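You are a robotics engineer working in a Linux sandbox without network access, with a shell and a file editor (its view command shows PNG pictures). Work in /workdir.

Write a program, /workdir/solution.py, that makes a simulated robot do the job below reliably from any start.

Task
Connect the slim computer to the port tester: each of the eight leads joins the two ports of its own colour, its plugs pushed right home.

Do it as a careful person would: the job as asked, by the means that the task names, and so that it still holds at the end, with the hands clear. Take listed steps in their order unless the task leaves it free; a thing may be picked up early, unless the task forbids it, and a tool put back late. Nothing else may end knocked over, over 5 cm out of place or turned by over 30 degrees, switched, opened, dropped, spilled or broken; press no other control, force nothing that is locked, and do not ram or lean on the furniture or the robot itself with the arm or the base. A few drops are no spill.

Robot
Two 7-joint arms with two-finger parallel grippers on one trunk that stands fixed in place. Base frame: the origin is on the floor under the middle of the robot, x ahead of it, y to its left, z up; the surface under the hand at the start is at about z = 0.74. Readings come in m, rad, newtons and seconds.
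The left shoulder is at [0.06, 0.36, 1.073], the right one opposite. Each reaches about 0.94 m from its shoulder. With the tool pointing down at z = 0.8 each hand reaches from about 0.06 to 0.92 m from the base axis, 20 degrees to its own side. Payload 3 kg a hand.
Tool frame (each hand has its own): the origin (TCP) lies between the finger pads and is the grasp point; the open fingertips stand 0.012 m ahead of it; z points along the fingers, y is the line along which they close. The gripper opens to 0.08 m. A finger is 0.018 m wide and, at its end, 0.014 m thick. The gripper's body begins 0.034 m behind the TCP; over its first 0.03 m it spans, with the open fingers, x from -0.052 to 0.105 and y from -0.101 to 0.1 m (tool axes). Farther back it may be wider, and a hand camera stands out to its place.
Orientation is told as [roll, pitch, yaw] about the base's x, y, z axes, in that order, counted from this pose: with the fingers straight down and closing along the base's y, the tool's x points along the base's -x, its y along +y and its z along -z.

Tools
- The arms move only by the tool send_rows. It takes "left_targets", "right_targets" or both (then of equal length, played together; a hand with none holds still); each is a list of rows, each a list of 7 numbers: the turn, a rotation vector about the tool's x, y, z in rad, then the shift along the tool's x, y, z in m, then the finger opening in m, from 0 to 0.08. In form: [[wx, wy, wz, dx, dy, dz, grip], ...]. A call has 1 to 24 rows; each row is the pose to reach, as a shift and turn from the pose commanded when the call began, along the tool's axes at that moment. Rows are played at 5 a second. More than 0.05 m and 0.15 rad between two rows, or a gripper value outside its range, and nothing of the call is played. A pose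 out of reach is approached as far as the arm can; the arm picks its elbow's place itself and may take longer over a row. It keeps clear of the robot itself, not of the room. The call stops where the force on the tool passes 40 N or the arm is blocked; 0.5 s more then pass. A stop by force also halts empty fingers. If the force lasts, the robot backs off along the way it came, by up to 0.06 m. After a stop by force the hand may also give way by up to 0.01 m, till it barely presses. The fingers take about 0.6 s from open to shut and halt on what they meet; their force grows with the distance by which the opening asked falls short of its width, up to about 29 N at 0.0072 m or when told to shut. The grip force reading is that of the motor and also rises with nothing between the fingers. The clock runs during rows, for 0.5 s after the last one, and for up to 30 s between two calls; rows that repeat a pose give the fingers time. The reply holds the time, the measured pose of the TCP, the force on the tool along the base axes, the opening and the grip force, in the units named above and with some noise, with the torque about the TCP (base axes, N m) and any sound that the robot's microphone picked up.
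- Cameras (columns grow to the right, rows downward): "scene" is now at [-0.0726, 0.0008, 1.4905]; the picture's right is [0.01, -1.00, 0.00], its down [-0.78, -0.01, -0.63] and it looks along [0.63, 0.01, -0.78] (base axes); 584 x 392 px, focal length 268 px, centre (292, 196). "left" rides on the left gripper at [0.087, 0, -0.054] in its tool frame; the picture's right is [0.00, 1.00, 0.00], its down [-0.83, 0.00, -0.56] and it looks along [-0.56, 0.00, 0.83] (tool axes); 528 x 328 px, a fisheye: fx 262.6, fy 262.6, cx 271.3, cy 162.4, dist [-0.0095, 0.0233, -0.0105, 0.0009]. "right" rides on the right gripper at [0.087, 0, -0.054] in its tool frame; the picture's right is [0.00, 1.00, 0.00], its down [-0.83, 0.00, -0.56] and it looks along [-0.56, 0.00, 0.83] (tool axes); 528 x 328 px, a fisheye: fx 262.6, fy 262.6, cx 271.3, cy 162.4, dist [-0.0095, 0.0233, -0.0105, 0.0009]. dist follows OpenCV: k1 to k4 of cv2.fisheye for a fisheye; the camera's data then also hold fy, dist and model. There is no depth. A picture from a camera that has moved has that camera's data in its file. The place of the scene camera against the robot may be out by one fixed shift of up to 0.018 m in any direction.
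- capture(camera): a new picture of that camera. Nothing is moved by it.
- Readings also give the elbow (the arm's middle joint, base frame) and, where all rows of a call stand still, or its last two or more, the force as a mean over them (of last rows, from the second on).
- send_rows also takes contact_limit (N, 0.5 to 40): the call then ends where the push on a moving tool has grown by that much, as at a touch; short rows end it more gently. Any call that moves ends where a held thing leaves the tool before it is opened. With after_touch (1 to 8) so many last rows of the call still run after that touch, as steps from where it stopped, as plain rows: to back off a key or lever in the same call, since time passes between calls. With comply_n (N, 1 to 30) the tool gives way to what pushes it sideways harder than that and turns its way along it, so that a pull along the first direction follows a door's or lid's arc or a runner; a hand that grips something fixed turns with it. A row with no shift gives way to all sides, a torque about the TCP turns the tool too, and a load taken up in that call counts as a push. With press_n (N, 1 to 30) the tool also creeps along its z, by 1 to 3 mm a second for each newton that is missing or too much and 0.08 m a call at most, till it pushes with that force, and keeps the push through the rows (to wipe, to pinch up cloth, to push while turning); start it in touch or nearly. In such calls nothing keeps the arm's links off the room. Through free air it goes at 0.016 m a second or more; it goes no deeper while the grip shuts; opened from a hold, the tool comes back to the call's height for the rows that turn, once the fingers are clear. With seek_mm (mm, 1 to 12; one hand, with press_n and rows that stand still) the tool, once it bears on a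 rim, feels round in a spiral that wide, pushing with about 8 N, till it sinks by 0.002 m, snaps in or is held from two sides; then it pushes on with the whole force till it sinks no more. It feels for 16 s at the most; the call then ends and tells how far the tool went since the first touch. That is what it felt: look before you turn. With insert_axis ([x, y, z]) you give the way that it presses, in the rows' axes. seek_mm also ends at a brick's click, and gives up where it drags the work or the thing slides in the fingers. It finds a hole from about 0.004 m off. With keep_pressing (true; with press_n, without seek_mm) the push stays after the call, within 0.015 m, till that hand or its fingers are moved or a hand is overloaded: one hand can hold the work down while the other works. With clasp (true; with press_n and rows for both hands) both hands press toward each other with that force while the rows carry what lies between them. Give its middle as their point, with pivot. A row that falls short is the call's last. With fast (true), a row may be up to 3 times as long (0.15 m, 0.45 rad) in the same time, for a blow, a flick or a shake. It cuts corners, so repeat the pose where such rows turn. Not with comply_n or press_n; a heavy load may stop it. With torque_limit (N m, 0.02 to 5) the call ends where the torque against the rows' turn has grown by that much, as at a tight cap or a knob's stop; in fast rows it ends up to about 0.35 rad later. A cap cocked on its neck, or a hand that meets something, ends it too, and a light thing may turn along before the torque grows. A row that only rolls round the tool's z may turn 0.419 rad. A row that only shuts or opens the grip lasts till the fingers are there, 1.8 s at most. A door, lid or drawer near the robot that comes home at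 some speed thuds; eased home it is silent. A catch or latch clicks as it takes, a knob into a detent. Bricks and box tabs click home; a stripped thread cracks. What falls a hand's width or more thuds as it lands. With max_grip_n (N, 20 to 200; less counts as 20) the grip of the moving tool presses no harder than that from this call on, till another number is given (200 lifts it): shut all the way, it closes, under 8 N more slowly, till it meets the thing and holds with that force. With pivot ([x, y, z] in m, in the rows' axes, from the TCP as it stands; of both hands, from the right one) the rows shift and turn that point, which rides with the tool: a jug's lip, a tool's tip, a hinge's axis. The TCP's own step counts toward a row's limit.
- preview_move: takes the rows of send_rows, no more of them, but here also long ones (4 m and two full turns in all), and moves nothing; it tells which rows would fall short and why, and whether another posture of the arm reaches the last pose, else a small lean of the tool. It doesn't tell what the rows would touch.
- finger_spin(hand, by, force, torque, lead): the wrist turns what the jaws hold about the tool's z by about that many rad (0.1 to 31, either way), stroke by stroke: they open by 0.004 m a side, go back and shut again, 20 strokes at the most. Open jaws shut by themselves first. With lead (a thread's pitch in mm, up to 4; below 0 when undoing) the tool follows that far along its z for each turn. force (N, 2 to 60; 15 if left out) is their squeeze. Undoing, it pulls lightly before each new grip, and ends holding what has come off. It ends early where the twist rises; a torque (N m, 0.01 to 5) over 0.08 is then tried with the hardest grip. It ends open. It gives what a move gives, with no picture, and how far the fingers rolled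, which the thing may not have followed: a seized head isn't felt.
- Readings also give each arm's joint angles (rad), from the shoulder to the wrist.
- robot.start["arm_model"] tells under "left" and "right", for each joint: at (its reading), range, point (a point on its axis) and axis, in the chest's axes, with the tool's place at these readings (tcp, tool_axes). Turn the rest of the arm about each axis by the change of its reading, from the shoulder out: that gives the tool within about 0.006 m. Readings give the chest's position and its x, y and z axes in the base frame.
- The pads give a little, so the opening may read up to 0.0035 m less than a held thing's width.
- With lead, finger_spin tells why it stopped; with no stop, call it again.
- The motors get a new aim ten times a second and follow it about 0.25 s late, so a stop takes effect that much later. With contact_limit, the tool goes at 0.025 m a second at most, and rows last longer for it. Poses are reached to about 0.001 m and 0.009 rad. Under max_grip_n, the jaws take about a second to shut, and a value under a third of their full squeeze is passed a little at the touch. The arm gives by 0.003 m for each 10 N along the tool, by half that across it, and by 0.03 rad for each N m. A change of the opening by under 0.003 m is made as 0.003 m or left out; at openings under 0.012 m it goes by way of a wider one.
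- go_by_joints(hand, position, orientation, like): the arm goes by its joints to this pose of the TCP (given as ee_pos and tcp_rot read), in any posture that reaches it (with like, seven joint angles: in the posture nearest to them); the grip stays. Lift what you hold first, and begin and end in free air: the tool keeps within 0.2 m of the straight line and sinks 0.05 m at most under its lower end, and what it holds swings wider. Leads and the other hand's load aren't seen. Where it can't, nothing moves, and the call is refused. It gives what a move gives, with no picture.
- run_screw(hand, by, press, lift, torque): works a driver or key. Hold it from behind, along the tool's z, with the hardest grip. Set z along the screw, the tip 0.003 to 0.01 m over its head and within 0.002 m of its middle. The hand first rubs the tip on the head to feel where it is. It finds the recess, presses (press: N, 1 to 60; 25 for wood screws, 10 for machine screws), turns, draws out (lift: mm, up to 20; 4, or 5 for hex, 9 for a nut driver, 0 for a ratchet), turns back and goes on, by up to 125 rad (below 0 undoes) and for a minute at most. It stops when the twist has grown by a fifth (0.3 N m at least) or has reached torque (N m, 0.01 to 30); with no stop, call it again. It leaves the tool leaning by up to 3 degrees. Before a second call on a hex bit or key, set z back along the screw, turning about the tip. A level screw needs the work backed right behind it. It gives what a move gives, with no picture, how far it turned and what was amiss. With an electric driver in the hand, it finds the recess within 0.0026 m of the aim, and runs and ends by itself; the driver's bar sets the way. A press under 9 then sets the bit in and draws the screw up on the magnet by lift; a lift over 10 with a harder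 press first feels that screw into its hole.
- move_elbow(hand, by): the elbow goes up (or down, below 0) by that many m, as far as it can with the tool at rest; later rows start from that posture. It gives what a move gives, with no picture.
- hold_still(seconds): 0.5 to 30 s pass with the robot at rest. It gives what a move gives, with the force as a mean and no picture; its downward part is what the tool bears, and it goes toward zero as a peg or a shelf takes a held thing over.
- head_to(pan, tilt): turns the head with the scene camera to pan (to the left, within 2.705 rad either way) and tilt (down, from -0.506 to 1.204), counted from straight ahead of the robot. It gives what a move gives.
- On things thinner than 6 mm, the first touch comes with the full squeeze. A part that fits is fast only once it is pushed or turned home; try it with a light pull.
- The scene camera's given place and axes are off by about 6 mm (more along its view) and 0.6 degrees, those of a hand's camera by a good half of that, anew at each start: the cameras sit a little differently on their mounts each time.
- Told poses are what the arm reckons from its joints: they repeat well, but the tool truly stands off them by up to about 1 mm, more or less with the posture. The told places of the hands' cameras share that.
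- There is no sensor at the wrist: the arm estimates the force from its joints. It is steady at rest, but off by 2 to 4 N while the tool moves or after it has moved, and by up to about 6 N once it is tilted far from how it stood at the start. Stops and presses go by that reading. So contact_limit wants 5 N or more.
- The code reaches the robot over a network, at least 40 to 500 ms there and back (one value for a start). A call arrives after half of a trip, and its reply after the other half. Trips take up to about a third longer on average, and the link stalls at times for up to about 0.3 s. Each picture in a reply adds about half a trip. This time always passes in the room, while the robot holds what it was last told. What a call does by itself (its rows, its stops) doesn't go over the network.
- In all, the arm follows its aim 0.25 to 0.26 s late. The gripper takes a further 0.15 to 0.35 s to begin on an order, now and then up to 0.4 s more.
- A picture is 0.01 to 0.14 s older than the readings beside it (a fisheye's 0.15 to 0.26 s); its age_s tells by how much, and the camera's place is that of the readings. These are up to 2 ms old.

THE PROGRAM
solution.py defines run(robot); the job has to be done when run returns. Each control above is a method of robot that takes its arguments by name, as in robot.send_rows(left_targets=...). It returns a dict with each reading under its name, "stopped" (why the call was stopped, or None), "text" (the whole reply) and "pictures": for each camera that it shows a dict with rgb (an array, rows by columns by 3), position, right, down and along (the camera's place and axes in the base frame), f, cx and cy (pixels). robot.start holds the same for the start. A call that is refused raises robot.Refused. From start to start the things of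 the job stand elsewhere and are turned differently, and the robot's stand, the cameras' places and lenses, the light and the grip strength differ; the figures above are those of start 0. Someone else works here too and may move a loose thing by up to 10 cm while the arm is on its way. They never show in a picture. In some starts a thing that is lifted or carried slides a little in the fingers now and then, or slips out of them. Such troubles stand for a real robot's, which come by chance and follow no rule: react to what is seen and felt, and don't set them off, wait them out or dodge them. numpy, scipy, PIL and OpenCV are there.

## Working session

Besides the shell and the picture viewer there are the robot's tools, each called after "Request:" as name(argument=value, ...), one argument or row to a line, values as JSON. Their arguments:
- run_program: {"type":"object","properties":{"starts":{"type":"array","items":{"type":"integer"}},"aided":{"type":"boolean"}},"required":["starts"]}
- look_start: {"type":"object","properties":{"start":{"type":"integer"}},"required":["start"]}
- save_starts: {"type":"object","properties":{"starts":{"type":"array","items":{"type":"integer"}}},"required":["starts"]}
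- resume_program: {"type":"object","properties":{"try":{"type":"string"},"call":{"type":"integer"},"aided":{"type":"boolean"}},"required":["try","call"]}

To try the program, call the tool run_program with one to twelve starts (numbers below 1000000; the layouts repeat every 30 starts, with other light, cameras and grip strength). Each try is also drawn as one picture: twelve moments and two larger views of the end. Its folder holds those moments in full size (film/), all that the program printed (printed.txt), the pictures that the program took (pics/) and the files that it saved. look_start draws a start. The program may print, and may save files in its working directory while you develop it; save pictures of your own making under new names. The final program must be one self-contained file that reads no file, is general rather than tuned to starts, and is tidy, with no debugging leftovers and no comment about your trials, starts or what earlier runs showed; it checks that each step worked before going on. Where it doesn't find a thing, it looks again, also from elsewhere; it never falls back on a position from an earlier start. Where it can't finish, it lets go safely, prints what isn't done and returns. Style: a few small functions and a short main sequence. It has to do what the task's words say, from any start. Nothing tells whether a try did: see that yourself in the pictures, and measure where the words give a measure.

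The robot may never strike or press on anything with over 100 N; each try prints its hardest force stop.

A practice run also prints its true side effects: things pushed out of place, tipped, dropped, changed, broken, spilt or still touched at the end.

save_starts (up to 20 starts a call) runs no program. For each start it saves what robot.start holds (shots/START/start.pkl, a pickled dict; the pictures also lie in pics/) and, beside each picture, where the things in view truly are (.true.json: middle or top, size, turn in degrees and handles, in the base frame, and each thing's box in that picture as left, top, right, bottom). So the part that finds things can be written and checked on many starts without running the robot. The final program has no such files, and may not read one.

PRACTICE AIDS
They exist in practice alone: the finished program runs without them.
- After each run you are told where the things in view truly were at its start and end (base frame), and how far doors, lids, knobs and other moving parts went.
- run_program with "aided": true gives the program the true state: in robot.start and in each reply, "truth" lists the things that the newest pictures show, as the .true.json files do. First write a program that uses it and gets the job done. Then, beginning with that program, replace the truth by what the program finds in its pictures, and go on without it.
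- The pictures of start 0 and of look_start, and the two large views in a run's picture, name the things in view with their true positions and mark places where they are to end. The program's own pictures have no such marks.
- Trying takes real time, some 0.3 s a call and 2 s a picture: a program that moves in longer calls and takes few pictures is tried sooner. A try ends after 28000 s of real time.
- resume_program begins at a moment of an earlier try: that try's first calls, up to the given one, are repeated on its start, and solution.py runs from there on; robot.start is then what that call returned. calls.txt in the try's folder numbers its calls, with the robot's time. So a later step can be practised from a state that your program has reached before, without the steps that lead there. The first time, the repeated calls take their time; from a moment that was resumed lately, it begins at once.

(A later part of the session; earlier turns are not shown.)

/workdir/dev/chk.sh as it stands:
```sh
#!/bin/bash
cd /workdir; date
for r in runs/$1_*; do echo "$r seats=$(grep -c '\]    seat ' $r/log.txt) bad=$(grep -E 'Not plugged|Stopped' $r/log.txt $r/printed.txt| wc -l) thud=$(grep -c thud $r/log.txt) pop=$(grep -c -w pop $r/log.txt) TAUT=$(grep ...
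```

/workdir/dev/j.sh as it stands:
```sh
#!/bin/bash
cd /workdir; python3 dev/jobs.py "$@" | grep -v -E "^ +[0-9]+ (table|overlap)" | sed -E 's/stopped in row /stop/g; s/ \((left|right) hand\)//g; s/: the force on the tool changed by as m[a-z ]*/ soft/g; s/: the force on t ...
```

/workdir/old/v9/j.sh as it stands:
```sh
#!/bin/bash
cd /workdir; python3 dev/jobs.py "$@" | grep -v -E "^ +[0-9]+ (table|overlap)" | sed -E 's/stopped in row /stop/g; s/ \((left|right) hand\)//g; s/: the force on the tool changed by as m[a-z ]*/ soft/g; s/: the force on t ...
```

Request:
run_program(
  starts=[339,340,341,342,343,344,345,346,347,348],
)

```text
start 339: the program ran to its end; ended at 1879 s after 829 calls; force stops 0; side effects: none; picture: runs/054_start339/film.png
truly, at the start (base frame, m): black test lead middle [0.474, 0.053, 0.742]; black test plug middle [0.465, 0.357, 0.746], turned 2.0 degrees; black test plug middle [0.483, -0.251, 0.746], turned -178.0 degrees; red test lead middle [0.617, 0.057, 0.743]; red test plug middle [0.583, 0.357, 0.745], turned 6.0 degrees; red test plug middle [0.645, -0.243, 0.745], turned -174.0 degrees; blue test lead middle [0.688, 0.01, 0.742]; blue test plug middle [0.666, 0.312, 0.744], turned 5.0 degrees; blue test plug middle [0.711, -0.291, 0.744], turned -176.0 degrees; white test lead middle [0.503, 0.123, 0.742]; white test plug middle [0.493, 0.425, 0.744], turned 2.0 degrees; white test plug middle [0.513, -0.18, 0.744], turned -178.0 degrees; yellow test lead middle [0.621, -0.011, 0.742]; yellow test plug middle [0.62, 0.29, 0.746], turned 1.0 degrees; yellow test plug middle [0.621, -0.313, 0.746], turned -180.0 degrees; green test lead middle [0.695, 0.157, 0.743]
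truly, at the end (base frame, m): black test lead middle [0.592, 0.143, 0.758]; black test plug middle [0.712, 0.332, 0.782], turned -89.0 degrees; black test plug middle [0.74, 0.0, 0.782], turned -89.0 degrees; red test lead middle [0.608, 0.092, 0.757]; red test plug middle [0.713, 0.302, 0.782], turned -89.0 degrees; red test plug middle [0.742, -0.06, 0.782], turned -89.0 degrees; blue test lead middle [0.634, 0.077, 0.755]; blue test plug middle [0.713, 0.272, 0.782], turned -89.0 degrees; blue test plug middle [0.74, 0.031, 0.782], turned -90.0 degrees; white test lead middle [0.598, 0.06, 0.758]; white test plug middle [0.714, 0.242, 0.782], turned -89.0 degrees; white test plug middle [0.743, -0.12, 0.782], turned -89.0 degrees; yellow test lead middle [0.613, 0.059, 0.754]; yellow test plug middle [0.717, 0.212, 0.782], turned -89.0 degrees; yellow test plug middle [0.744, -0.03, 0.782], turned -87.0 degrees; green test lead middle [0.608, 0.013, 0.758]

start 340: the program ran to its end; ended at 1790 s after 915 calls; force stops 0; side effects: none; picture: runs/054_start340/film.png
truly, at the start (base frame, m): black test lead middle [0.395, -0.147, 0.743]; black test plug middle [0.335, 0.15, 0.746], turned 16.0 degrees; black test plug middle [0.434, -0.447, 0.746], turned -172.0 degrees; red test lead middle [0.433, 0.007, 0.742]; red test plug middle [0.443, 0.309, 0.745], turned -2.0 degrees; red test plug middle [0.439, -0.295, 0.745], turned -173.0 degrees; blue test lead middle [0.517, -0.105, 0.742]; blue test plug middle [0.515, 0.198, 0.744], turned 0.0 degrees; blue test plug middle [0.52, -0.407, 0.744], turned -180.0 degrees; white test lead middle [0.365, 0.016, 0.743]; white test plug middle [0.36, 0.307, 0.744], turned 16.0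 degrees; white test plug middle [0.357, -0.279, 0.744], turned 179.0 degrees; yellow test lead middle [0.467, -0.067, 0.742]; yellow test plug middle [0.452, 0.236, 0.746], turned 3.0 degrees; yellow test plug middle [0.482, -0.37, 0.746], turned -177.0 degrees; green test lead middle [0.566, 0.033, 0.742]
truly, at the end (base frame, m): black test lead middle [0.466, 0.009, 0.757]; black test plug middle [0.59, 0.207, 0.782], turned -85.0 degrees; black test plug middle [0.594, -0.107, 0.782], turned -100.0 degrees; red test lead middle [0.467, -0.012, 0.756]; red test plug middle [0.594, 0.177, 0.782], turned -85.0 degrees; red test plug middle [0.584, -0.167, 0.782], turned -100.0 degrees; blue test lead middle [0.508, -0.005, 0.756]; blue test plug middle [0.596, 0.147, 0.782], turned -83.0 degrees; blue test plug middle [0.6, -0.078, 0.782], turned 82.0 degrees; white test lead middle [0.467, -0.028, 0.757]; white test plug middle [0.598, 0.117, 0.783], turned -85.0 degrees; white test plug middle [0.573, -0.225, 0.782], turned -101.0 degrees; yellow test lead middle [0.483, -0.057, 0.755]; yellow test plug middle [0.604, 0.088, 0.782], turned -85.0 degrees; yellow test plug middle [0.592, -0.138, 0.782], turned -98.0 degrees; green test lead middle [0.524, -0.045, 0.758]

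start 341: the program ran to its end; ended at 1812 s after 848 calls; force stops 0; side effects: none; picture: runs/054_start341/film.png
truly, at the start (base frame, m): black test lead middle [0.42, 0.01, 0.742]; black test plug middle [0.43, 0.313, 0.746], turned -2.0 degrees; black test plug middle [0.411, -0.294, 0.746], turned 178.0 degrees; red test lead middle [0.528, 0.067, 0.742]; red test plug middle [0.541, 0.369, 0.745], turned -2.0 degrees; red test plug middle [0.515, -0.236, 0.745], turned 178.0 degrees; blue test lead middle [0.618, 0.001, 0.743]; blue test plug middle [0.614, 0.303, 0.744], turned 0.0 degrees; blue test plug middle [0.627, -0.301, 0.744], turned -179.0 degrees; white test lead middle [0.47, 0.054, 0.742]; white test plug middle [0.492, 0.353, 0.744], turned -2.0 degrees; white test plug middle [0.448, -0.242, 0.744], turned -170.0 degrees; yellow test lead middle [0.56, -0.047, 0.742]; yellow test plug middle [0.569, 0.257, 0.746], turned -2.0 degrees; yellow test plug middle [0.551, -0.35, 0.746], turned 178.0 degrees; green test lead middle [0.653, 0.03, 0.743]
truly, at the end (base frame, m): black test lead middle [0.55, 0.086, 0.758]; black test plug middle [0.664, 0.268, 0.782], turned -81.0 degrees; black test plug middle [0.696, -0.054, 0.782], turned -92.0 degrees; red test lead middle [0.55, 0.056, 0.754]; red test plug middle [0.669, 0.238, 0.782], turned -81.0 degrees; red test plug middle [0.693, -0.114, 0.782], turned -93.0 degrees; blue test lead middle [0.583, 0.02, 0.756]; blue test plug middle [0.674, 0.208, 0.782], turned -81.0 degrees; blue test plug middle [0.698, -0.024, 0.782], turned -91.0 degrees; white test lead middle [0.552, -0.006, 0.759]; white test plug middle [0.679, 0.179, 0.782], turned -82.0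 degrees; white test plug middle [0.692, -0.174, 0.782], turned -93.0 degrees; yellow test lead middle [0.562, -0.007, 0.761]; yellow test plug middle [0.686, 0.15, 0.782], turned -81.0 degrees; yellow test plug middle [0.699, -0.084, 0.782], turned -92.0 degrees; green test lead middle [0.571, -0.04, 0.755]

start 342: the program ran to its end; ended at 1665 s after 789 calls; force stops 0; side effects: none; picture: runs/054_start342/film.png
truly, at the start (base frame, m): black test lead middle [0.485, 0.062, 0.742]; black test plug middle [0.481, 0.365, 0.746], turned 1.0 degrees; black test plug middle [0.489, -0.242, 0.746], turned -179.0 degrees; red test lead middle [0.561, 0.184, 0.742]; red test plug middle [0.54, 0.486, 0.745], turned 4.0 degrees; red test plug middle [0.583, -0.118, 0.745], turned -176.0 degrees; blue test lead middle [0.673, 0.065, 0.743]; blue test plug middle [0.668, 0.367, 0.744], turned 1.0 degrees; blue test plug middle [0.677, -0.236, 0.744], turned -179.0 degrees; white test lead middle [0.507, 0.162, 0.742]; white test plug middle [0.492, 0.464, 0.744], turned 3.0 degrees; white test plug middle [0.523, -0.14, 0.744], turned -177.0 degrees; yellow test lead middle [0.649, 0.136, 0.742]; yellow test plug middle [0.661, 0.439, 0.746], turned -2.0 degrees; yellow test plug middle [0.637, -0.166, 0.746], turned 178.0 degrees; green test lead middle [0.732, 0.234, 0.742]
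truly, at the end (base frame, m): black test lead middle [0.611, 0.196, 0.757]; black test plug middle [0.739, 0.385, 0.782], turned -86.0 degrees; black test plug middle [0.751, 0.051, 0.782], turned -94.0 degrees; red test lead middle [0.618, 0.172, 0.756]; red test plug middle [0.742, 0.355, 0.782], turned -86.0 degrees; red test plug middle [0.747, -0.009, 0.782], turned -95.0 degrees; blue test lead middle [0.636, 0.146, 0.756]; blue test plug middle [0.744, 0.325, 0.782], turned -86.0 degrees; blue test plug middle [0.754, 0.081, 0.782], turned -95.0 degrees; white test lead middle [0.614, 0.119, 0.758]; white test plug middle [0.746, 0.295, 0.782], turned -86.0 degrees; white test plug middle [0.743, -0.069, 0.782], turned -94.0 degrees; yellow test lead middle [0.642, 0.115, 0.754]; yellow test plug middle [0.751, 0.266, 0.782], turned -86.0 degrees; yellow test plug middle [0.753, 0.02, 0.782], turned -92.0 degrees; green test lead middle [0.637, 0.068, 0.754]

start 343: the program ran to its end; ended at 1856 s after 894 calls; force stops 0; side effects: none; picture: runs/054_start343/film.png
truly, at the start (base frame, m): black test lead middle [0.433, -0.085, 0.742]; black test plug middle [0.418, 0.218, 0.746], turned 3.0 degrees; black test plug middle [0.447, -0.388, 0.746], turned -177.0 degrees; red test lead middle [0.497, 0.116, 0.743]; red test plug middle [0.464, 0.407, 0.745], turned -6.0 degrees; red test plug middle [0.534, -0.177, 0.745], turned -173.0 degrees; blue test lead middle [0.617, -0.016, 0.742]; blue test plug middle [0.612, 0.287, 0.746], turned 2.0 degrees; blue test plug middle [0.624, -0.318, 0.744], turned -178.0 degrees; white test lead middle [0.469, 0.049, 0.744]; white test plug middle [0.493, 0.349, 0.744], turned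 -3.0 degrees; white test plug middle [0.479, -0.248, 0.745], turned -163.0 degrees; yellow test lead middle [0.567, 0.042, 0.742]; yellow test plug middle [0.563, 0.345, 0.746], turned 1.0 degrees; yellow test plug middle [0.57, -0.262, 0.746], turned -179.0 degrees; green test lead middle [0.665, 0.014, 0.742]
truly, at the end (base frame, m): black test lead middle [0.574, 0.074, 0.756]; black test plug middle [0.69, 0.282, 0.782], turned -89.0 degrees; black test plug middle [0.69, -0.051, 0.782], turned -86.0 degrees; red test lead middle [0.571, 0.043, 0.755]; red test plug middle [0.691, 0.252, 0.782], turned -89.0 degrees; red test plug middle [0.693, -0.112, 0.782], turned -84.0 degrees; blue test lead middle [0.613, 0.027, 0.755]; blue test plug middle [0.691, 0.222, 0.782], turned -89.0 degrees; blue test plug middle [0.689, -0.021, 0.782], turned -86.0 degrees; white test lead middle [0.578, 0.026, 0.76]; white test plug middle [0.692, 0.192, 0.782], turned -89.0 degrees; white test plug middle [0.697, -0.171, 0.782], turned -87.0 degrees; yellow test lead middle [0.587, 0.037, 0.76]; yellow test plug middle [0.696, 0.162, 0.782], turned -89.0 degrees; yellow test plug middle [0.695, -0.081, 0.782], turned -87.0 degrees; green test lead middle [0.592, -0.023, 0.758]

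start 344: the program ran to its end; ended at 1627 s after 815 calls; force stops 0; side effects: none; picture: runs/054_start344/film.png
truly, at the start (base frame, m): black test lead middle [0.364, 0.033, 0.744]; black test plug middle [0.341, 0.332, 0.746], turned -11.0 degrees; black test plug middle [0.413, -0.265, 0.746], turned -172.0 degrees; red test lead middle [0.428, 0.1, 0.742]; red test plug middle [0.428, 0.402, 0.745], turned 0.0 degrees; red test plug middle [0.428, -0.202, 0.745], turned 180.0 degrees; blue test lead middle [0.533, 0.148, 0.743]; blue test plug middle [0.567, 0.448, 0.744], turned -5.0 degrees; blue test plug middle [0.479, -0.149, 0.75], turned 161.0 degrees; white test lead middle [0.366, 0.131, 0.742]; white test plug middle [0.371, 0.432, 0.744], turned -1.0 degrees; white test plug middle [0.358, -0.171, 0.744], turned 179.0 degrees; yellow test lead middle [0.498, -0.043, 0.743]; yellow test plug middle [0.46, 0.258, 0.746], turned 6.0 degrees; yellow test plug middle [0.538, -0.344, 0.746], turned -173.0 degrees; green test lead middle [0.549, 0.108, 0.743]
truly, at the end (base frame, m): black test lead middle [0.461, 0.11, 0.761]; black test plug middle [0.573, 0.317, 0.782], turned -82.0 degrees; black test plug middle [0.595, -0.009, 0.782], turned -94.0 degrees; red test lead middle [0.46, 0.092, 0.758]; red test plug middle [0.578, 0.288, 0.782], turned -81.0 degrees; red test plug middle [0.59, -0.069, 0.782], turned -95.0 degrees; blue test lead middle [0.496, 0.106, 0.756]; blue test plug middle [0.583, 0.258, 0.782], turned -82.0 degrees; blue test plug middle [0.598, 0.02, 0.782], turned -92.0 degrees; white test lead middle [0.454, 0.049, 0.759]; white test plug middle [0.587, 0.229, 0.782], turned -81.0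 degrees; white test plug middle [0.584, -0.128, 0.782], turned -95.0 degrees; yellow test lead middle [0.471, 0.036, 0.754]; yellow test plug middle [0.594, 0.199, 0.782], turned -81.0 degrees; yellow test plug middle [0.595, -0.039, 0.782], turned -96.0 degrees; green test lead middle [0.472, -0.004, 0.757]

start 345: the program ran to its end; ended at 1770 s after 801 calls; force stops 0; side effects: none; picture: runs/054_start345/film.png
truly, at the start (base frame, m): black test lead middle [0.393, 0.012, 0.743]; black test plug middle [0.373, 0.308, 0.746], turned -12.0 degrees; black test plug middle [0.418, -0.284, 0.746], turned -171.0 degrees; red test lead middle [0.442, 0.11, 0.742]; red test plug middle [0.45, 0.412, 0.745], turned -2.0 degrees; red test plug middle [0.433, -0.193, 0.745], turned 178.0 degrees; blue test lead middle [0.507, 0.034, 0.742]; blue test plug middle [0.512, 0.336, 0.744], turned -1.0 degrees; blue test plug middle [0.502, -0.269, 0.744], turned 179.0 degrees; white test lead middle [0.345, 0.133, 0.742]; white test plug middle [0.339, 0.436, 0.744], turned 0.0 degrees; white test plug middle [0.354, -0.169, 0.744], turned -179.0 degrees; yellow test lead middle [0.453, 0.004, 0.742]; yellow test plug middle [0.466, 0.307, 0.746], turned -7.0 degrees; yellow test plug middle [0.453, -0.299, 0.746], turned -180.0 degrees; green test lead middle [0.594, 0.109, 0.742]
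truly, at the end (base frame, m): black test lead middle [0.474, 0.135, 0.756]; black test plug middle [0.594, -0.006, 0.782], turned -86.0 degrees; red test lead middle [0.481, 0.108, 0.756]; red test plug middle [0.61, 0.295, 0.782], turned -90.0 degrees; red test plug middle [0.599, -0.065, 0.782], turned -87.0 degrees; blue test lead middle [0.515, 0.07, 0.755]; blue test plug middle [0.609, 0.265, 0.782], turned -89.0 degrees; blue test plug middle [0.593, 0.024, 0.782], turned -85.0 degrees; white test lead middle [0.475, 0.058, 0.761]; white test plug middle [0.61, 0.235, 0.782], turned -90.0 degrees; white test plug middle [0.602, -0.125, 0.782], turned -87.0 degrees; yellow test lead middle [0.496, 0.04, 0.755]; yellow test plug middle [0.613, 0.205, 0.782], turned -90.0 degrees; yellow test plug middle [0.6, -0.036, 0.782], turned -85.0 degrees; green test lead middle [0.506, 0.02, 0.754]; green test plug middle [0.612, 0.175, 0.782], turned -90.0 degrees

start 346: the program ran to its end; ended at 2548 s after 1154 calls; force stops 0; side effects: none; picture: runs/054_start346/film.png
truly, at the start (base frame, m): black test lead middle [0.53, 0.08, 0.742]; black test plug middle [0.544, 0.383, 0.746], turned -3.0 degrees; black test plug middle [0.516, -0.224, 0.746], turned 177.0 degrees; red test lead middle [0.624, 0.075, 0.742]; red test plug middle [0.626, 0.377, 0.745], turned 0.0 degrees; red test plug middle [0.622, -0.228, 0.745], turned 180.0 degrees; blue test lead middle [0.737, 0.033, 0.742]; blue test plug middle [0.724, 0.335, 0.744], turned 3.0 degrees; blue test plug middle [0.752, -0.27, 0.744], turned -177.0 degrees; white test lead middle [0.58, 0.087, 0.742]; white test plug middle [0.585, 0.389, 0.744], turned -2.0 degrees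; white test plug middle [0.575, -0.216, 0.744], turned 179.0 degrees; yellow test lead middle [0.67, 0.002, 0.742]; yellow test plug middle [0.66, 0.306, 0.746], turned 2.0 degrees; yellow test plug middle [0.679, -0.301, 0.746], turned -178.0 degrees; green test lead middle [0.796, 0.114, 0.742]
truly, at the end (base frame, m): black test lead middle [0.685, 0.097, 0.76]; black test plug middle [0.81, 0.276, 0.782], turned -90.0 degrees; black test plug middle [0.79, -0.057, 0.782], turned -88.0 degrees; red test lead middle [0.676, 0.058, 0.754]; red test plug middle [0.81, 0.246, 0.782], turned -90.0 degrees; red test plug middle [0.793, -0.116, 0.782], turned -88.0 degrees; blue test lead middle [0.692, 0.084, 0.765]; blue test plug middle [0.81, 0.216, 0.782], turned -90.0 degrees; blue test plug middle [0.79, -0.027, 0.782], turned -87.0 degrees; white test lead middle [0.678, 0.008, 0.76]; white test plug middle [0.81, 0.186, 0.782], turned -90.0 degrees; white test plug middle [0.795, -0.177, 0.782], turned -88.0 degrees; yellow test lead middle [0.683, 0.02, 0.756]; yellow test plug middle [0.813, 0.157, 0.782], turned -91.0 degrees; yellow test plug middle [0.795, -0.087, 0.782], turned -88.0 degrees; green test lead middle [0.687, -0.023, 0.765]

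start 347: the program ran to its end; ended at 2023 s after 999 calls; force stops 0; side effects: none; picture: runs/054_start347/film.png
truly, at the start (base frame, m): black test lead middle [0.521, -0.089, 0.745]; black test plug middle [0.688, 0.12, 0.747], turned -75.0 degrees; black test plug middle [0.489, -0.38, 0.746], turned 180.0 degrees; red test lead middle [0.578, -0.012, 0.742]; red test plug middle [0.58, 0.29, 0.745], turned 0.0 degrees; red test plug middle [0.564, -0.314, 0.745], turned 173.0 degrees; blue test lead middle [0.663, -0.1, 0.742]; blue test plug middle [0.675, 0.203, 0.744], turned -2.0 degrees; blue test plug middle [0.651, -0.402, 0.744], turned 178.0 degrees; white test lead middle [0.493, 0.033, 0.742]; white test plug middle [0.48, 0.335, 0.744], turned 0.0 degrees; white test plug middle [0.505, -0.27, 0.744], turned -178.0 degrees; yellow test lead middle [0.593, -0.077, 0.742]; yellow test plug middle [0.604, 0.226, 0.746], turned -2.0 degrees; yellow test plug middle [0.584, -0.381, 0.746], turned -180.0 degrees; green test lead middle [0.709, 0.019, 0.742]
truly, at the end (base frame, m): black test lead middle [0.626, 0.028, 0.756]; black test plug middle [0.75, 0.23, 0.782], turned -89.0 degrees; black test plug middle [0.738, -0.106, 0.781], turned -90.0 degrees; red test lead middle [0.623, -0.01, 0.757]; red test plug middle [0.751, 0.2, 0.782], turned -89.0 degrees; red test plug middle [0.739, -0.166, 0.782], turned -89.0 degrees; blue test lead middle [0.639, -0.018, 0.757]; blue test plug middle [0.751, 0.17, 0.782], turned -89.0 degrees; blue test plug middle [0.738, -0.076, 0.782], turned -89.0 degrees; white test lead middle [0.616, -0.045, 0.757]; white test plug middle [0.751, 0.14, 0.782], turned -90.0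 degrees; white test plug middle [0.74, -0.226, 0.781], turned -90.0 degrees; yellow test lead middle [0.624, -0.049, 0.757]; yellow test plug middle [0.755, 0.11, 0.782], turned -90.0 degrees; yellow test plug middle [0.742, -0.136, 0.782], turned -89.0 degrees; green test lead middle [0.65, -0.081, 0.756]

start 348: the program ran to its end; ended at 2225 s after 917 calls; force stops 0; side effects: none; picture: runs/054_start348/film.png
truly, at the start (base frame, m): black test lead middle [0.489, 0.116, 0.742]; black test plug middle [0.498, 0.42, 0.746], turned -2.0 degrees; black test plug middle [0.48, -0.188, 0.746], turned 178.0 degrees; red test lead middle [0.572, 0.072, 0.742]; red test plug middle [0.579, 0.375, 0.745], turned -1.0 degrees; red test plug middle [0.564, -0.23, 0.745], turned 179.0 degrees; blue test lead middle [0.667, 0.04, 0.742]; blue test plug middle [0.664, 0.343, 0.744], turned 1.0 degrees; blue test plug middle [0.671, -0.262, 0.744], turned -179.0 degrees; white test lead middle [0.524, 0.136, 0.742]; white test plug middle [0.533, 0.438, 0.744], turned -2.0 degrees; white test plug middle [0.515, -0.166, 0.744], turned 178.0 degrees; yellow test lead middle [0.604, 0.024, 0.743]; yellow test plug middle [0.563, 0.321, 0.747], turned 23.0 degrees; yellow test plug middle [0.604, -0.279, 0.746], turned 179.0 degrees; green test lead middle [0.687, 0.119, 0.742]
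truly, at the end (base frame, m): black test lead middle [0.605, 0.13, 0.755]; black test plug middle [0.729, 0.326, 0.782], turned -91.0 degrees; black test plug middle [0.725, -0.009, 0.782], turned -86.0 degrees; red test lead middle [0.61, 0.105, 0.754]; red test plug middle [0.729, 0.296, 0.782], turned -91.0 degrees; red test plug middle [0.728, -0.068, 0.782], turned -89.0 degrees; blue test lead middle [0.628, 0.075, 0.754]; blue test plug middle [0.729, 0.266, 0.782], turned -90.0 degrees; blue test plug middle [0.723, 0.021, 0.782], turned -86.0 degrees; white test lead middle [0.604, 0.054, 0.756]; white test plug middle [0.729, 0.237, 0.782], turned -91.0 degrees; white test plug middle [0.733, -0.129, 0.782], turned -86.0 degrees; yellow test lead middle [0.617, 0.063, 0.757]; yellow test plug middle [0.731, 0.206, 0.782], turned -90.0 degrees; yellow test plug middle [0.73, -0.039, 0.782], turned -85.0 degrees; green test lead middle [0.615, 0.008, 0.756]
```

```bash
cd /workdir; dev/chk.sh 054
```

```text
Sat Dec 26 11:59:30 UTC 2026
runs/054_start339 seats=16 bad=0 thud=0 pop=0 TAUT=0 CAUGHT=0 PRESS=0 jobs=24 maxgap=1.2
runs/054_start340 seats=16 bad=0 thud=0 pop=0 TAUT=0 CAUGHT=0 PRESS=0 jobs=21 maxgap=0.6
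runs/054_start341 seats=16 bad=0 thud=0 pop=0 TAUT=0 CAUGHT=0 PRESS=0 jobs=23 maxgap=0.6
runs/054_start342 seats=16 bad=0 thud=1 pop=0 TAUT=0 CAUGHT=0 PRESS=0 jobs=22 maxgap=0.2
runs/054_start343 seats=16 bad=0 thud=0 pop=0 TAUT=0 CAUGHT=0 PRESS=0 jobs=23 maxgap=1.0
runs/054_start344 seats=16 bad=0 thud=0 pop=0 TAUT=0 CAUGHT=0 PRESS=0 jobs=20 maxgap=0.8
runs/054_start345 seats=16 bad=0 thud=0 pop=0 TAUT=0 CAUGHT=0 PRESS=0 jobs=22 maxgap=0.8
runs/054_start346 seats=27 bad=0 thud=1 pop=2 TAUT=1 CAUGHT=0 PRESS=0 jobs=33 maxgap=0.6
runs/054_start347 seats=16 bad=0 thud=0 pop=0 TAUT=0 CAUGHT=0 PRESS=0 jobs=24 maxgap=0.6
runs/054_start348 seats=16 bad=0 thud=0 pop=0 TAUT=0 CAUGHT=0 PRESS=0 jobs=25 maxgap=0.6
```

```bash
cd /workdir; W=260 dev/j.sh 054_start346 | grep -v covered | cut -c1-420; W=260 dev/j.sh 054_start342 | grep -v covered | grep -B2 -A3 thud | cut -c1-300
```

```text
== 054_start346
   20 left 5.0 blaredbluwhiyelgrepinora [0.7942 0.1658 0.7851 0.007 0.0251 0.0619] 0.23 [1. 1. 1. 1. 1. 1. 1. 1.]
   39 right 4.3 blublayelredpinwhioragre [0.8066 -0.1316 0.7824 0.0013 -0.0021 0.0327] 0.18 [1. 1. 0.9 0.9 1. 0.5 1. 1.]
   59 shoved [-7.2 1.1 -1.8] [-27.8 3.6 2.8]
 BOXl224[30.4, 4.1, 0.2, -59.4]
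73 p34 Lgre move 1.3: fit0.82 move(1.3 b21 p0.17) w8.7 put
   98 shoved [-9.4 -2.9 -2.] [-30.8 1.3 4.2]
 noway:Rgre
   105 STRANDED right green
 noway:Rgre
106 p44 Lgre tug 2.66: tug 0.0029
   113 PEELED 0.0029 [-0.1 -0.8 1.3]
 BOXl245[-1.0, -0.8, -3.8, 0.2]
132 p51 Lpin move 2.2: fit0.65
 move(3.2 b21) <stop7 soft> dn7.8
   144 SLIDE 0.05
 w2.3
158 p60 Rgre comb 3.12: len0.115
177 p66 Rgre move 1.2: fit0.82 move(1.24 b21) w9.0 put
201 p72 Lpin tug 2.66: tug 0.0026
222 p78 Rblu move 2.0: fit0.9 move(2.0 b23) w15.4 put
247 p85 Lgre rake 0.8: fit0.81 rake(0.8 b6) len0.062
270 p93 Lgre rake 1.6: fit0.8 rake(1.6 b8) len0.047
293 p101 Lyel insert 0.03: fit0.89 insert(0.03 b17) w14.2
303 p103 Ryel insert 0.0: fit0.88 insert(0.0 b21) w14.2 e-0.9/-0.004 ~ x-3.8 OK0.2 e-0.3/-0.001 ~ OK0.7
383 p112 Lblu insert 2.0: fit0.71
 insert(2.0 b23) w14.8
392 p114 Rblu insert 1.07: fit0.88 insert(1.07 b24 p-0.11) dn1.1 w15.1 e-0.9/-0.006 OK-0.1 e1.1/0.006 OK-0.3
447 p122 Lora insert 0.22: fit0.82 insert(0.07 b22 p-0.11) w8.4
456 p124 Rora insert 0.0: fit0.83 insert(0.0 b21) w8.7 e-0.5/0.019 OK0.7 e0.1/0.058 ~ OK0.8
516 p132 Lgre move 5.4: fit0.8 up[-0.1, 5.3] move(3.76 b20) w8.7 <pop> put [seat left blue None None [101, 101, 101]]
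559 p149 Lblu tug 2.98: tug 0.0032 <thud>
581 p155 Lblu move 5.51: fit0.62 up[2.4, 11.6] NOWAY
596 p161 Lblu tug 5.87: tug 0.0032 <pop | stop16: the force on the tool changed by > TAUT
 [seat right blue None None [27, 27, 6]]
649 p185 Rblu move 2.28: fit0.88 move(2.28 b9 p-0.22) w15.4 put
679 p195 Lpin insert 0.07: fit0.79 insert(0.07 b22 p-0.11) w8.7
689 p197 Rpin insert 0.0: fit0.78 insert(0.0 b21) w8.7 e-0.3/-0.002 ~ OK0.0 e-0.0/0.017 OK0.4
751 p205 Lblu insert 1.6: fit0.87 up[-1.5, 3.7] insert(1.84 b23) w15.1
761 p207 Rblu insert 0.87: fit0.9 insert(0.87 b24 p-0.11) w15.1 e0.6/-0.001 OK0.2 e1.0/0.014 ~ OK0.8
818 p215 Lred insert 0.21: fit0.91 insert(0.21 b39) r5.8 w5.8
829 p217 Rred insert 0.21: fit0.91 insert(0.55 b39) r5.8 w5.8 e-1.3/-0.002 OK0.7 e-0.0/0.003 OK0.5
887 p225 Lwhi insert 0.21: fit0.82 insert(0.21 b39) r5.8 w5.8
899 p227 Rwhi insert 0.0: fit0.87 insert(0.0 b23) w15.1 e-1.0/0.006 OK0.1 e0.8/-0.018 OK1.2
954 p235 Lbla insert 0.21: fit0.84 insert(0.21 b41) r5.8 w5.8
965 p237 Rbla insert 0.0: fit0.86 insert(0.0 b25) w10.7 e-1.0/-0.017 OK0.8 e-0.0/0.031 OK1.4
1022 p245 Rgre move 2.0: fit0.82 move(2.0 b21) w8.7 put
1046 p251 Lgre insert 0.0: fit0.82 insert(0.37 b25) w8.7
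1057 p253 Rgre insert 0.0: fit0.81 insert(0.0 b21) w8.7 e0.0/-0.011 OK-0.8 e-0.3/-0.007 ~ OK1.3
75 p29 Rgre rake 1.8: fit0.86 rake(1.8 b18 p-0.32) len0.087
97 p37 Lblu comb 3.48: dn2.5 len0.085
115 p43 Lblu move 2.2: fit0.74 move(2.2 b23) <stop7 soft> dn1.9 w15.0 put <thud> BOXl226[1.6, -0.3, -0.1, -0.5]
137 p49 Lblu move 2.15: fit0.87 move(2.15 b6) w15.1 put BOXl223[-1.6, -0.0, 0.5, 0.1]
161 p55 Lora insert 1.03: fit0.79 insert(1.0 b21) <stop7 soft> dn1.1 w8.7
171 p57 Rora insert 0.0: fit0.83 insert(0.0 b21) w8.7 e-0.4/-0.004 OK0.8 e-0.3/-0.041 ~ OK0.7 BOXl212[0.4, 0.3, -1.6, -2.7]
```

Request:
run_program(
  starts=[350,351,352,353,354,355,356,357,358,359],
)

```text
start 350: the program ran to its end; ended at 1826 s after 842 calls; force stops 0; side effects: none; picture: runs/055_start350/film.png
truly, at the start (base frame, m): black test lead middle [0.32, -0.001, 0.742]; black test plug middle [0.329, 0.303, 0.746], turned -2.0 degrees; black test plug middle [0.312, -0.304, 0.746], turned 178.0 degrees; red test lead middle [0.43, 0.032, 0.742]; red test plug middle [0.438, 0.334, 0.745], turned -1.0 degrees; red test plug middle [0.422, -0.271, 0.745], turned 179.0 degrees; blue test lead middle [0.536, 0.022, 0.742]; blue test plug middle [0.518, 0.324, 0.744], turned 4.0 degrees; blue test plug middle [0.556, -0.28, 0.744], turned -179.0 degrees; white test lead middle [0.369, 0.111, 0.742]; white test plug middle [0.365, 0.413, 0.744], turned 1.0 degrees; white test plug middle [0.372, -0.192, 0.744], turned -179.0 degrees; yellow test lead middle [0.471, -0.061, 0.742]; yellow test plug middle [0.45, 0.242, 0.746], turned 4.0 degrees; yellow test plug middle [0.491, -0.364, 0.746], turned -176.0 degrees; green test lead middle [0.568, 0.132, 0.742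]
truly, at the end (base frame, m): black test lead middle [0.465, 0.078, 0.758]; black test plug middle [0.586, 0.265, 0.782], turned -89.0 degrees; black test plug middle [0.607, -0.053, 0.782], turned -93.0 degrees; red test lead middle [0.471, 0.042, 0.755]; red test plug middle [0.587, 0.235, 0.782], turned -89.0 degrees; red test plug middle [0.605, -0.112, 0.782], turned -94.0 degrees; blue test lead middle [0.512, 0.037, 0.757]; blue test plug middle [0.587, 0.206, 0.782], turned -90.0 degrees; blue test plug middle [0.609, -0.023, 0.782], turned -90.0 degrees; white test lead middle [0.462, -0.003, 0.758]; white test plug middle [0.588, 0.175, 0.782], turned -88.0 degrees; white test plug middle [0.602, -0.174, 0.782], turned -90.0 degrees; yellow test lead middle [0.488, -0.009, 0.755]; yellow test plug middle [0.591, 0.145, 0.782], turned -89.0 degrees; yellow test plug middle [0.609, -0.083, 0.782], turned -93.0 degrees; green test lead middle [0.506, -0.013, 0.76]

start 351: the program ran to its end; ended at 1784 s after 849 calls; force stops 0; side effects: none; picture: runs/055_start351/film.png
truly, at the start (base frame, m): black test lead middle [0.4, -0.165, 0.744]; black test plug middle [0.396, 0.138, 0.746], turned 8.0 degrees; black test plug middle [0.395, -0.468, 0.746], turned 180.0 degrees; red test lead middle [0.448, 0.018, 0.743]; red test plug middle [0.425, 0.319, 0.745], turned 4.0 degrees; red test plug middle [0.483, -0.282, 0.748], turned -168.0 degrees; blue test lead middle [0.658, -0.02, 0.742]; blue test plug middle [0.695, 0.28, 0.744], turned -6.0 degrees; blue test plug middle [0.622, -0.32, 0.744], turned 173.0 degrees; white test lead middle [0.394, -0.024, 0.743]; white test plug middle [0.376, 0.277, 0.744], turned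 4.0 degrees; white test plug middle [0.408, -0.325, 0.744], turned -177.0 degrees; yellow test lead middle [0.553, -0.103, 0.743]; yellow test plug middle [0.518, 0.191, 0.746], turned -9.0 degrees; yellow test plug middle [0.583, -0.403, 0.746], turned -173.0 degrees; green test lead middle [0.643, -0.137, 0.743]
truly, at the end (base frame, m): black test lead middle [0.56, -0.035, 0.773]; black test plug middle [0.656, 0.176, 0.782], turned -90.0 degrees; black test plug middle [0.651, -0.155, 0.782], turned -88.0 degrees; red test lead middle [0.533, -0.054, 0.754]; red test plug middle [0.656, 0.147, 0.782], turned -89.0 degrees; red test plug middle [0.653, -0.215, 0.782], turned -88.0 degrees; blue test lead middle [0.563, -0.06, 0.757]; blue test plug middle [0.657, 0.116, 0.782], turned -90.0 degrees; blue test plug middle [0.65, -0.125, 0.782], turned 92.0 degrees; white test lead middle [0.548, -0.055, 0.767]; white test plug middle [0.657, 0.087, 0.782], turned -91.0 degrees; white test plug middle [0.656, -0.275, 0.782], turned -88.0 degrees; yellow test lead middle [0.562, -0.09, 0.753]; yellow test plug middle [0.66, 0.056, 0.782], turned -90.0 degrees; yellow test plug middle [0.655, -0.186, 0.782], turned -86.0 degrees; green test lead middle [0.543, -0.142, 0.759]

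start 352: the program ran to its end; ended at 1887 s after 893 calls; force stops 0; side effects: none; picture: runs/055_start352/film.png
truly, at the start (base frame, m): black test lead middle [0.435, -0.053, 0.742]; black test plug middle [0.445, 0.25, 0.746], turned -2.0 degrees; black test plug middle [0.425, -0.357, 0.746], turned 178.0 degrees; red test lead middle [0.517, 0.053, 0.743]; red test plug middle [0.521, 0.354, 0.745], turned 1.0 degrees; red test plug middle [0.446, -0.23, 0.755], turned 144.0 degrees; blue test lead middle [0.619, 0.021, 0.742]; blue test plug middle [0.617, 0.324, 0.744], turned 0.0 degrees; blue test plug middle [0.621, -0.281, 0.744], turned -180.0 degrees; white test lead middle [0.471, 0.082, 0.742]; white test plug middle [0.487, 0.384, 0.744], turned -3.0 degrees; white test plug middle [0.455, -0.22, 0.744], turned 177.0 degrees; yellow test lead middle [0.57, 0.035, 0.742]; yellow test plug middle [0.56, 0.338, 0.746], turned 2.0 degrees; yellow test plug middle [0.58, -0.268, 0.746], turned -178.0 degrees; green test lead middle [0.715, 0.129, 0.743]
truly, at the end (base frame, m): black test lead middle [0.58, 0.092, 0.757]; black test plug middle [0.701, 0.289, 0.782], turned -88.0 degrees; black test plug middle [0.709, -0.055, 0.782], turned -90.0 degrees; red test lead middle [0.581, 0.055, 0.756]; red test plug middle [0.703, 0.259, 0.782], turned -88.0 degrees; red test plug middle [0.71, -0.115, 0.782], turned -90.0 degrees; blue test lead middle [0.618, 0.037, 0.756]; blue test plug middle [0.704, 0.229, 0.782], turned -88.0 degrees; blue test plug middle [0.71, -0.025, 0.782], turned -89.0 degrees; white test lead middle [0.578, 0.016, 0.762]; white test plug middle [0.705, 0.199, 0.782], turned -88.0 degrees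; white test plug middle [0.71, -0.174, 0.782], turned -90.0 degrees; yellow test lead middle [0.581, 0.008, 0.756]; yellow test plug middle [0.709, 0.169, 0.782], turned -88.0 degrees; yellow test plug middle [0.712, -0.085, 0.782], turned -88.0 degrees; green test lead middle [0.625, -0.018, 0.754]

start 353: the program ran to its end; ended at 2396 s after 1054 calls; force stops 0; side effects: none; picture: runs/055_start353/film.png
truly, at the start (base frame, m): black test lead middle [0.414, 0.027, 0.743]; black test plug middle [0.387, 0.328, 0.746], turned 5.0 degrees; black test plug middle [0.44, -0.275, 0.746], turned -175.0 degrees; red test lead middle [0.511, 0.197, 0.743]; red test plug middle [0.561, 0.494, 0.745], turned -5.0 degrees; red test plug middle [0.452, -0.097, 0.746], turned 157.0 degrees; blue test lead middle [0.548, 0.073, 0.743]; blue test plug middle [0.56, 0.374, 0.744], turned 1.0 degrees; blue test plug middle [0.559, -0.227, 0.744], turned -180.0 degrees; white test lead middle [0.424, 0.179, 0.742]; white test plug middle [0.43, 0.481, 0.744], turned -1.0 degrees; white test plug middle [0.415, -0.124, 0.744], turned 176.0 degrees; yellow test lead middle [0.524, 0.099, 0.743]; yellow test plug middle [0.519, 0.402, 0.746], turned 2.0 degrees; yellow test plug middle [0.524, -0.204, 0.746], turned -180.0 degrees; green test lead middle [0.609, 0.117, 0.742]
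truly, at the end (base frame, m): black test lead middle [0.517, 0.174, 0.756]; black test plug middle [0.654, 0.053, 0.782], turned -91.0 degrees; red test lead middle [0.535, 0.141, 0.755]; red test plug middle [0.64, 0.344, 0.782], turned -86.0 degrees; red test plug middle [0.653, -0.007, 0.783], turned -93.0 degrees; blue test lead middle [0.549, 0.126, 0.76]; blue test plug middle [0.642, 0.314, 0.782], turned -85.0 degrees; blue test plug middle [0.654, 0.082, 0.782], turned -88.0 degrees; white test lead middle [0.517, 0.117, 0.758]; white test plug middle [0.644, 0.284, 0.782], turned -86.0 degrees; white test plug middle [0.652, -0.068, 0.782], turned -90.0 degrees; yellow test lead middle [0.545, 0.112, 0.756]; yellow test plug middle [0.65, 0.254, 0.782], turned -86.0 degrees; yellow test plug middle [0.656, 0.022, 0.782], turned -89.0 degrees; green test lead middle [0.55, 0.087, 0.754]; green test plug middle [0.651, 0.224, 0.782], turned -86.0 degrees

start 354: the program ran to its end; ended at 1727 s after 824 calls; force stops 0; side effects: none; picture: runs/055_start354/film.png
truly, at the start (base frame, m): black test lead middle [0.386, 0.038, 0.742]; black test plug middle [0.392, 0.341, 0.746], turned -1.0 degrees; black test plug middle [0.381, -0.266, 0.746], turned 179.0 degrees; red test lead middle [0.435, 0.171, 0.742]; red test plug middle [0.404, 0.469, 0.745], turned 8.0 degrees; red test plug middle [0.475, -0.127, 0.745], turned -172.0 degrees; blue test lead middle [0.6, 0.033, 0.743]; blue test plug middle [0.564, 0.324, 0.744], turned -5.0 degrees; blue test plug middle [0.607, -0.262, 0.744], turned -176.0 degrees; white test lead middle [0.454, 0.17, 0.743]; white test plug middle [0.49, 0.464, 0.744], turned -6.0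 degrees; white test plug middle [0.421, -0.123, 0.744], turned -175.0 degrees; yellow test lead middle [0.506, -0.012, 0.742]; yellow test plug middle [0.494, 0.291, 0.746], turned 2.0 degrees; yellow test plug middle [0.516, -0.316, 0.746], turned -178.0 degrees; green test lead middle [0.579, 0.139, 0.742]
truly, at the end (base frame, m): black test lead middle [0.498, 0.162, 0.759]; black test plug middle [0.624, 0.335, 0.782], turned -93.0 degrees; black test plug middle [0.645, 0.002, 0.782], turned -91.0 degrees; red test lead middle [0.512, 0.11, 0.756]; red test plug middle [0.623, 0.305, 0.782], turned -92.0 degrees; red test plug middle [0.645, -0.058, 0.782], turned -90.0 degrees; blue test lead middle [0.553, 0.084, 0.758]; blue test plug middle [0.621, 0.274, 0.783], turned -92.0 degrees; blue test plug middle [0.646, 0.033, 0.782], turned -92.0 degrees; white test lead middle [0.506, 0.074, 0.758]; white test plug middle [0.62, 0.245, 0.782], turned -93.0 degrees; white test plug middle [0.645, -0.118, 0.782], turned -91.0 degrees; yellow test lead middle [0.513, 0.049, 0.754]; yellow test plug middle [0.621, 0.215, 0.782], turned -93.0 degrees; yellow test plug middle [0.648, -0.028, 0.782], turned -89.0 degrees; green test lead middle [0.536, 0.029, 0.754]

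start 355: the program ran to its end; ended at 1731 s after 796 calls; force stops 0; side effects: none; picture: runs/055_start355/film.png
truly, at the start (base frame, m): black test lead middle [0.412, -0.06, 0.742]; black test plug middle [0.41, 0.244, 0.746], turned 0.0 degrees; black test plug middle [0.414, -0.364, 0.746], turned -180.0 degrees; red test lead middle [0.573, -0.073, 0.742]; red test plug middle [0.562, 0.229, 0.745], turned 3.0 degrees; red test plug middle [0.585, -0.376, 0.745], turned -178.0 degrees; blue test lead middle [0.619, -0.122, 0.742]; blue test plug middle [0.61, 0.18, 0.744], turned 2.0 degrees; blue test plug middle [0.629, -0.424, 0.744], turned -178.0 degrees; white test lead middle [0.496, -0.053, 0.743]; white test plug middle [0.493, 0.245, 0.744], turned 9.0 degrees; white test plug middle [0.472, -0.352, 0.744], turned 178.0 degrees; yellow test lead middle [0.558, -0.153, 0.743]; yellow test plug middle [0.494, 0.138, 0.75], turned 27.0 degrees; yellow test plug middle [0.571, -0.455, 0.746], turned -179.0 degrees; green test lead middle [0.675, 0.0, 0.742]
truly, at the end (base frame, m): black test lead middle [0.556, 0.004, 0.757]; black test plug middle [0.686, 0.197, 0.782], turned -86.0 degrees; black test plug middle [0.689, -0.14, 0.782], turned -91.0 degrees; red test lead middle [0.583, -0.05, 0.758]; red test plug middle [0.689, 0.168, 0.782], turned -85.0 degrees; red test plug middle [0.688, -0.2, 0.782], turned -90.0 degrees; blue test lead middle [0.592, -0.049, 0.755]; blue test plug middle [0.691, 0.138, 0.782], turned -86.0 degrees; blue test plug middle [0.69, -0.11, 0.782], turned -92.0 degrees; white test lead middle [0.562, -0.07, 0.757]; white test plug middle [0.693, 0.108, 0.782], turned -86.0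 degrees; white test plug middle [0.687, -0.26, 0.782], turned -91.0 degrees; yellow test lead middle [0.587, -0.081, 0.756]; yellow test plug middle [0.698, 0.078, 0.782], turned -86.0 degrees; yellow test plug middle [0.692, -0.17, 0.782], turned -91.0 degrees; green test lead middle [0.604, -0.102, 0.754]

start 356: the program ran to its end; ended at 2664 s after 1126 calls; force stops 0; side effects: none; picture: runs/055_start356/film.png
truly, at the start (base frame, m): black test lead middle [0.485, -0.035, 0.743]; black test plug middle [0.495, 0.266, 0.746], turned -2.0 degrees; black test plug middle [0.496, -0.337, 0.746], turned -179.0 degrees; red test lead middle [0.554, 0.04, 0.742]; red test plug middle [0.534, 0.342, 0.745], turned 5.0 degrees; red test plug middle [0.542, -0.26, 0.745], turned 169.0 degrees; blue test lead middle [0.661, -0.068, 0.742]; blue test plug middle [0.677, 0.234, 0.744], turned -3.0 degrees; blue test plug middle [0.646, -0.37, 0.744], turned 177.0 degrees; white test lead middle [0.498, 0.039, 0.742]; white test plug middle [0.475, 0.338, 0.744], turned 2.0 degrees; white test plug middle [0.512, -0.262, 0.744], turned -179.0 degrees; yellow test lead middle [0.604, -0.06, 0.744]; yellow test plug middle [0.572, 0.239, 0.748], turned 16.0 degrees; yellow test plug middle [0.608, -0.363, 0.746], turned -180.0 degrees; green test lead middle [0.695, 0.034, 0.742]
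truly, at the end (base frame, m): black test lead middle [0.622, 0.03, 0.757]; black test plug middle [0.759, 0.214, 0.782], turned -93.0 degrees; black test plug middle [0.746, -0.112, 0.782], turned -94.0 degrees; red test lead middle [0.627, 0.008, 0.756]; red test plug middle [0.758, 0.184, 0.782], turned -92.0 degrees; red test plug middle [0.742, -0.172, 0.781], turned -94.0 degrees; blue test lead middle [0.673, -0.032, 0.755]; blue test plug middle [0.757, 0.154, 0.782], turned -92.0 degrees; blue test plug middle [0.749, -0.082, 0.782], turned -94.0 degrees; white test lead middle [0.62, -0.036, 0.757]; white test plug middle [0.756, 0.124, 0.782], turned -92.0 degrees; white test plug middle [0.738, -0.231, 0.782], turned -94.0 degrees; yellow test lead middle [0.625, -0.05, 0.757]; yellow test plug middle [0.758, 0.094, 0.782], turned -92.0 degrees; yellow test plug middle [0.747, -0.142, 0.782], turned -93.0 degrees; green test lead middle [0.646, -0.082, 0.754]

start 357: the program ran to its end; ended at 1817 s after 868 calls; force stops 0; side effects: none; picture: runs/055_start357/film.png
truly, at the start (base frame, m): black test lead middle [0.287, 0.019, 0.732]; black test plug middle [0.339, 0.3, 0.746], turned -27.0 degrees; black test plug middle [0.336, -0.272, 0.746], turned -161.0 degrees; red test lead middle [0.417, 0.088, 0.743]; red test plug middle [0.415, 0.39, 0.745], turned 2.0 degrees; red test plug middle [0.383, -0.21, 0.748], turned 163.0 degrees; blue test lead middle [0.54, -0.076, 0.742]; blue test plug middle [0.569, 0.222, 0.744], turned -18.0 degrees; blue test plug middle [0.544, -0.378, 0.744], turned -178.0 degrees; white test lead middle [0.337, 0.136, 0.742]; white test plug middle [0.322, 0.438, 0.744], turned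 3.0 degrees; white test plug middle [0.351, -0.165, 0.744], turned 177.0 degrees; yellow test lead middle [0.444, -0.039, 0.742]; yellow test plug middle [0.461, 0.264, 0.746], turned -3.0 degrees; yellow test plug middle [0.426, -0.342, 0.746], turned 177.0 degrees; green test lead middle [0.5, 0.127, 0.744]
truly, at the end (base frame, m): black test lead middle [0.446, 0.097, 0.761]; black test plug middle [0.595, -0.043, 0.782], turned -97.0 degrees; red test lead middle [0.459, 0.069, 0.752]; red test plug middle [0.57, 0.249, 0.782], turned -88.0 degrees; red test plug middle [0.588, -0.102, 0.783], turned -100.0 degrees; blue test lead middle [0.499, 0.038, 0.754]; blue test plug middle [0.57, 0.219, 0.782], turned -89.0 degrees; blue test plug middle [0.6, -0.013, 0.782], turned -98.0 degrees; white test lead middle [0.45, 0.042, 0.763]; white test plug middle [0.57, 0.189, 0.782], turned -90.0 degrees; white test plug middle [0.581, -0.162, 0.782], turned -97.0 degrees; yellow test lead middle [0.458, 0.023, 0.758]; yellow test plug middle [0.574, 0.159, 0.782], turned -89.0 degrees; yellow test plug middle [0.595, -0.074, 0.782], turned -96.0 degrees; green test lead middle [0.475, -0.022, 0.754]; green test plug middle [0.573, 0.129, 0.782], turned -89.0 degrees

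start 358: the program ran to its end; ended at 1671 s after 686 calls; force stops 0; side effects: none; picture: runs/055_start358/film.png
truly, at the start (base frame, m): black test lead middle [0.513, 0.078, 0.742]; black test plug middle [0.512, 0.382, 0.746], turned 0.0 degrees; black test plug middle [0.513, -0.226, 0.746], turned -180.0 degrees; red test lead middle [0.624, 0.11, 0.742]; red test plug middle [0.619, 0.412, 0.745], turned 1.0 degrees; red test plug middle [0.629, -0.192, 0.745], turned -179.0 degrees; blue test lead middle [0.743, 0.007, 0.743]; blue test plug middle [0.787, 0.305, 0.744], turned -3.0 degrees; blue test plug middle [0.694, -0.291, 0.744], turned 172.0 degrees; white test lead middle [0.558, 0.174, 0.742]; white test plug middle [0.54, 0.476, 0.744], turned 3.0 degrees; white test plug middle [0.575, -0.128, 0.744], turned -177.0 degrees; yellow test lead middle [0.649, 0.038, 0.742]; yellow test plug middle [0.646, 0.341, 0.746], turned 1.0 degrees; yellow test plug middle [0.652, -0.266, 0.746], turned -179.0 degrees; green test lead middle [0.754, 0.042, 0.744]
truly, at the end (base frame, m): black test lead middle [0.661, 0.142, 0.757]; black test plug middle [0.809, 0.325, 0.782], turned -89.0 degrees; black test plug middle [0.778, -0.013, 0.782], turned -84.0 degrees; red test lead middle [0.673, 0.101, 0.756]; red test plug middle [0.809, 0.295, 0.782], turned -90.0 degrees; red test plug middle [0.784, -0.073, 0.782], turned -85.0 degrees; blue test lead middle [0.717, 0.068, 0.756]; blue test plug middle [0.81, 0.265, 0.782], turned -90.0 degrees; blue test plug middle [0.775, 0.016, 0.783], turned -83.0 degrees; white test lead middle [0.674, 0.052, 0.758]; white test plug middle [0.81, 0.235, 0.782], turned -90.0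 degrees; white test plug middle [0.791, -0.133, 0.782], turned -84.0 degrees; yellow test lead middle [0.678, 0.055, 0.756]; yellow test plug middle [0.813, 0.206, 0.782], turned -90.0 degrees; yellow test plug middle [0.784, -0.043, 0.782], turned -83.0 degrees; green test lead middle [0.712, 0.013, 0.754]

start 359: the program ran to its end; ended at 1529 s after 740 calls; force stops 0; side effects: none; picture: runs/055_start359/film.png
truly, at the start (base frame, m): black test lead middle [0.373, -0.112, 0.743]; black test plug middle [0.402, 0.176, 0.746], turned -12.0 degrees; black test plug middle [0.39, -0.408, 0.746], turned 180.0 degrees; red test lead middle [0.476, 0.013, 0.742]; red test plug middle [0.483, 0.315, 0.745], turned -1.0 degrees; red test plug middle [0.469, -0.29, 0.745], turned 179.0 degrees; blue test lead middle [0.598, -0.079, 0.742]; blue test plug middle [0.6, 0.222, 0.747], turned -11.0 degrees; blue test plug middle [0.618, -0.38, 0.744], turned -176.0 degrees; white test lead middle [0.389, 0.051, 0.742]; white test plug middle [0.365, 0.351, 0.744], turned 7.0 degrees; white test plug middle [0.416, -0.249, 0.744], turned -172.0 degrees; yellow test lead middle [0.522, -0.061, 0.742]; yellow test plug middle [0.519, 0.243, 0.746], turned 1.0 degrees; yellow test plug middle [0.525, -0.364, 0.746], turned -179.0 degrees; green test lead middle [0.616, 0.01, 0.742]
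truly, at the end (base frame, m): black test lead middle [0.501, 0.035, 0.757]; black test plug middle [0.618, 0.213, 0.782], turned -89.0 degrees; black test plug middle [0.659, -0.105, 0.782], turned -90.0 degrees; red test lead middle [0.514, 0.008, 0.756]; red test plug middle [0.619, 0.183, 0.782], turned -89.0 degrees; red test plug middle [0.659, -0.165, 0.782], turned -90.0 degrees; blue test lead middle [0.549, -0.028, 0.759]; blue test plug middle [0.62, 0.153, 0.782], turned -89.0 degrees; blue test plug middle [0.659, -0.075, 0.782], turned -90.0 degrees; white test lead middle [0.51, -0.043, 0.761]; white test plug middle [0.621, 0.124, 0.782], turned -89.0 degrees; white test plug middle [0.66, -0.225, 0.782], turned -90.0 degrees; yellow test lead middle [0.531, -0.043, 0.757]; yellow test plug middle [0.624, 0.094, 0.782], turned -89.0 degrees; yellow test plug middle [0.662, -0.136, 0.782], turned -88.0 degrees; green test lead middle [0.54, -0.079, 0.757]
```

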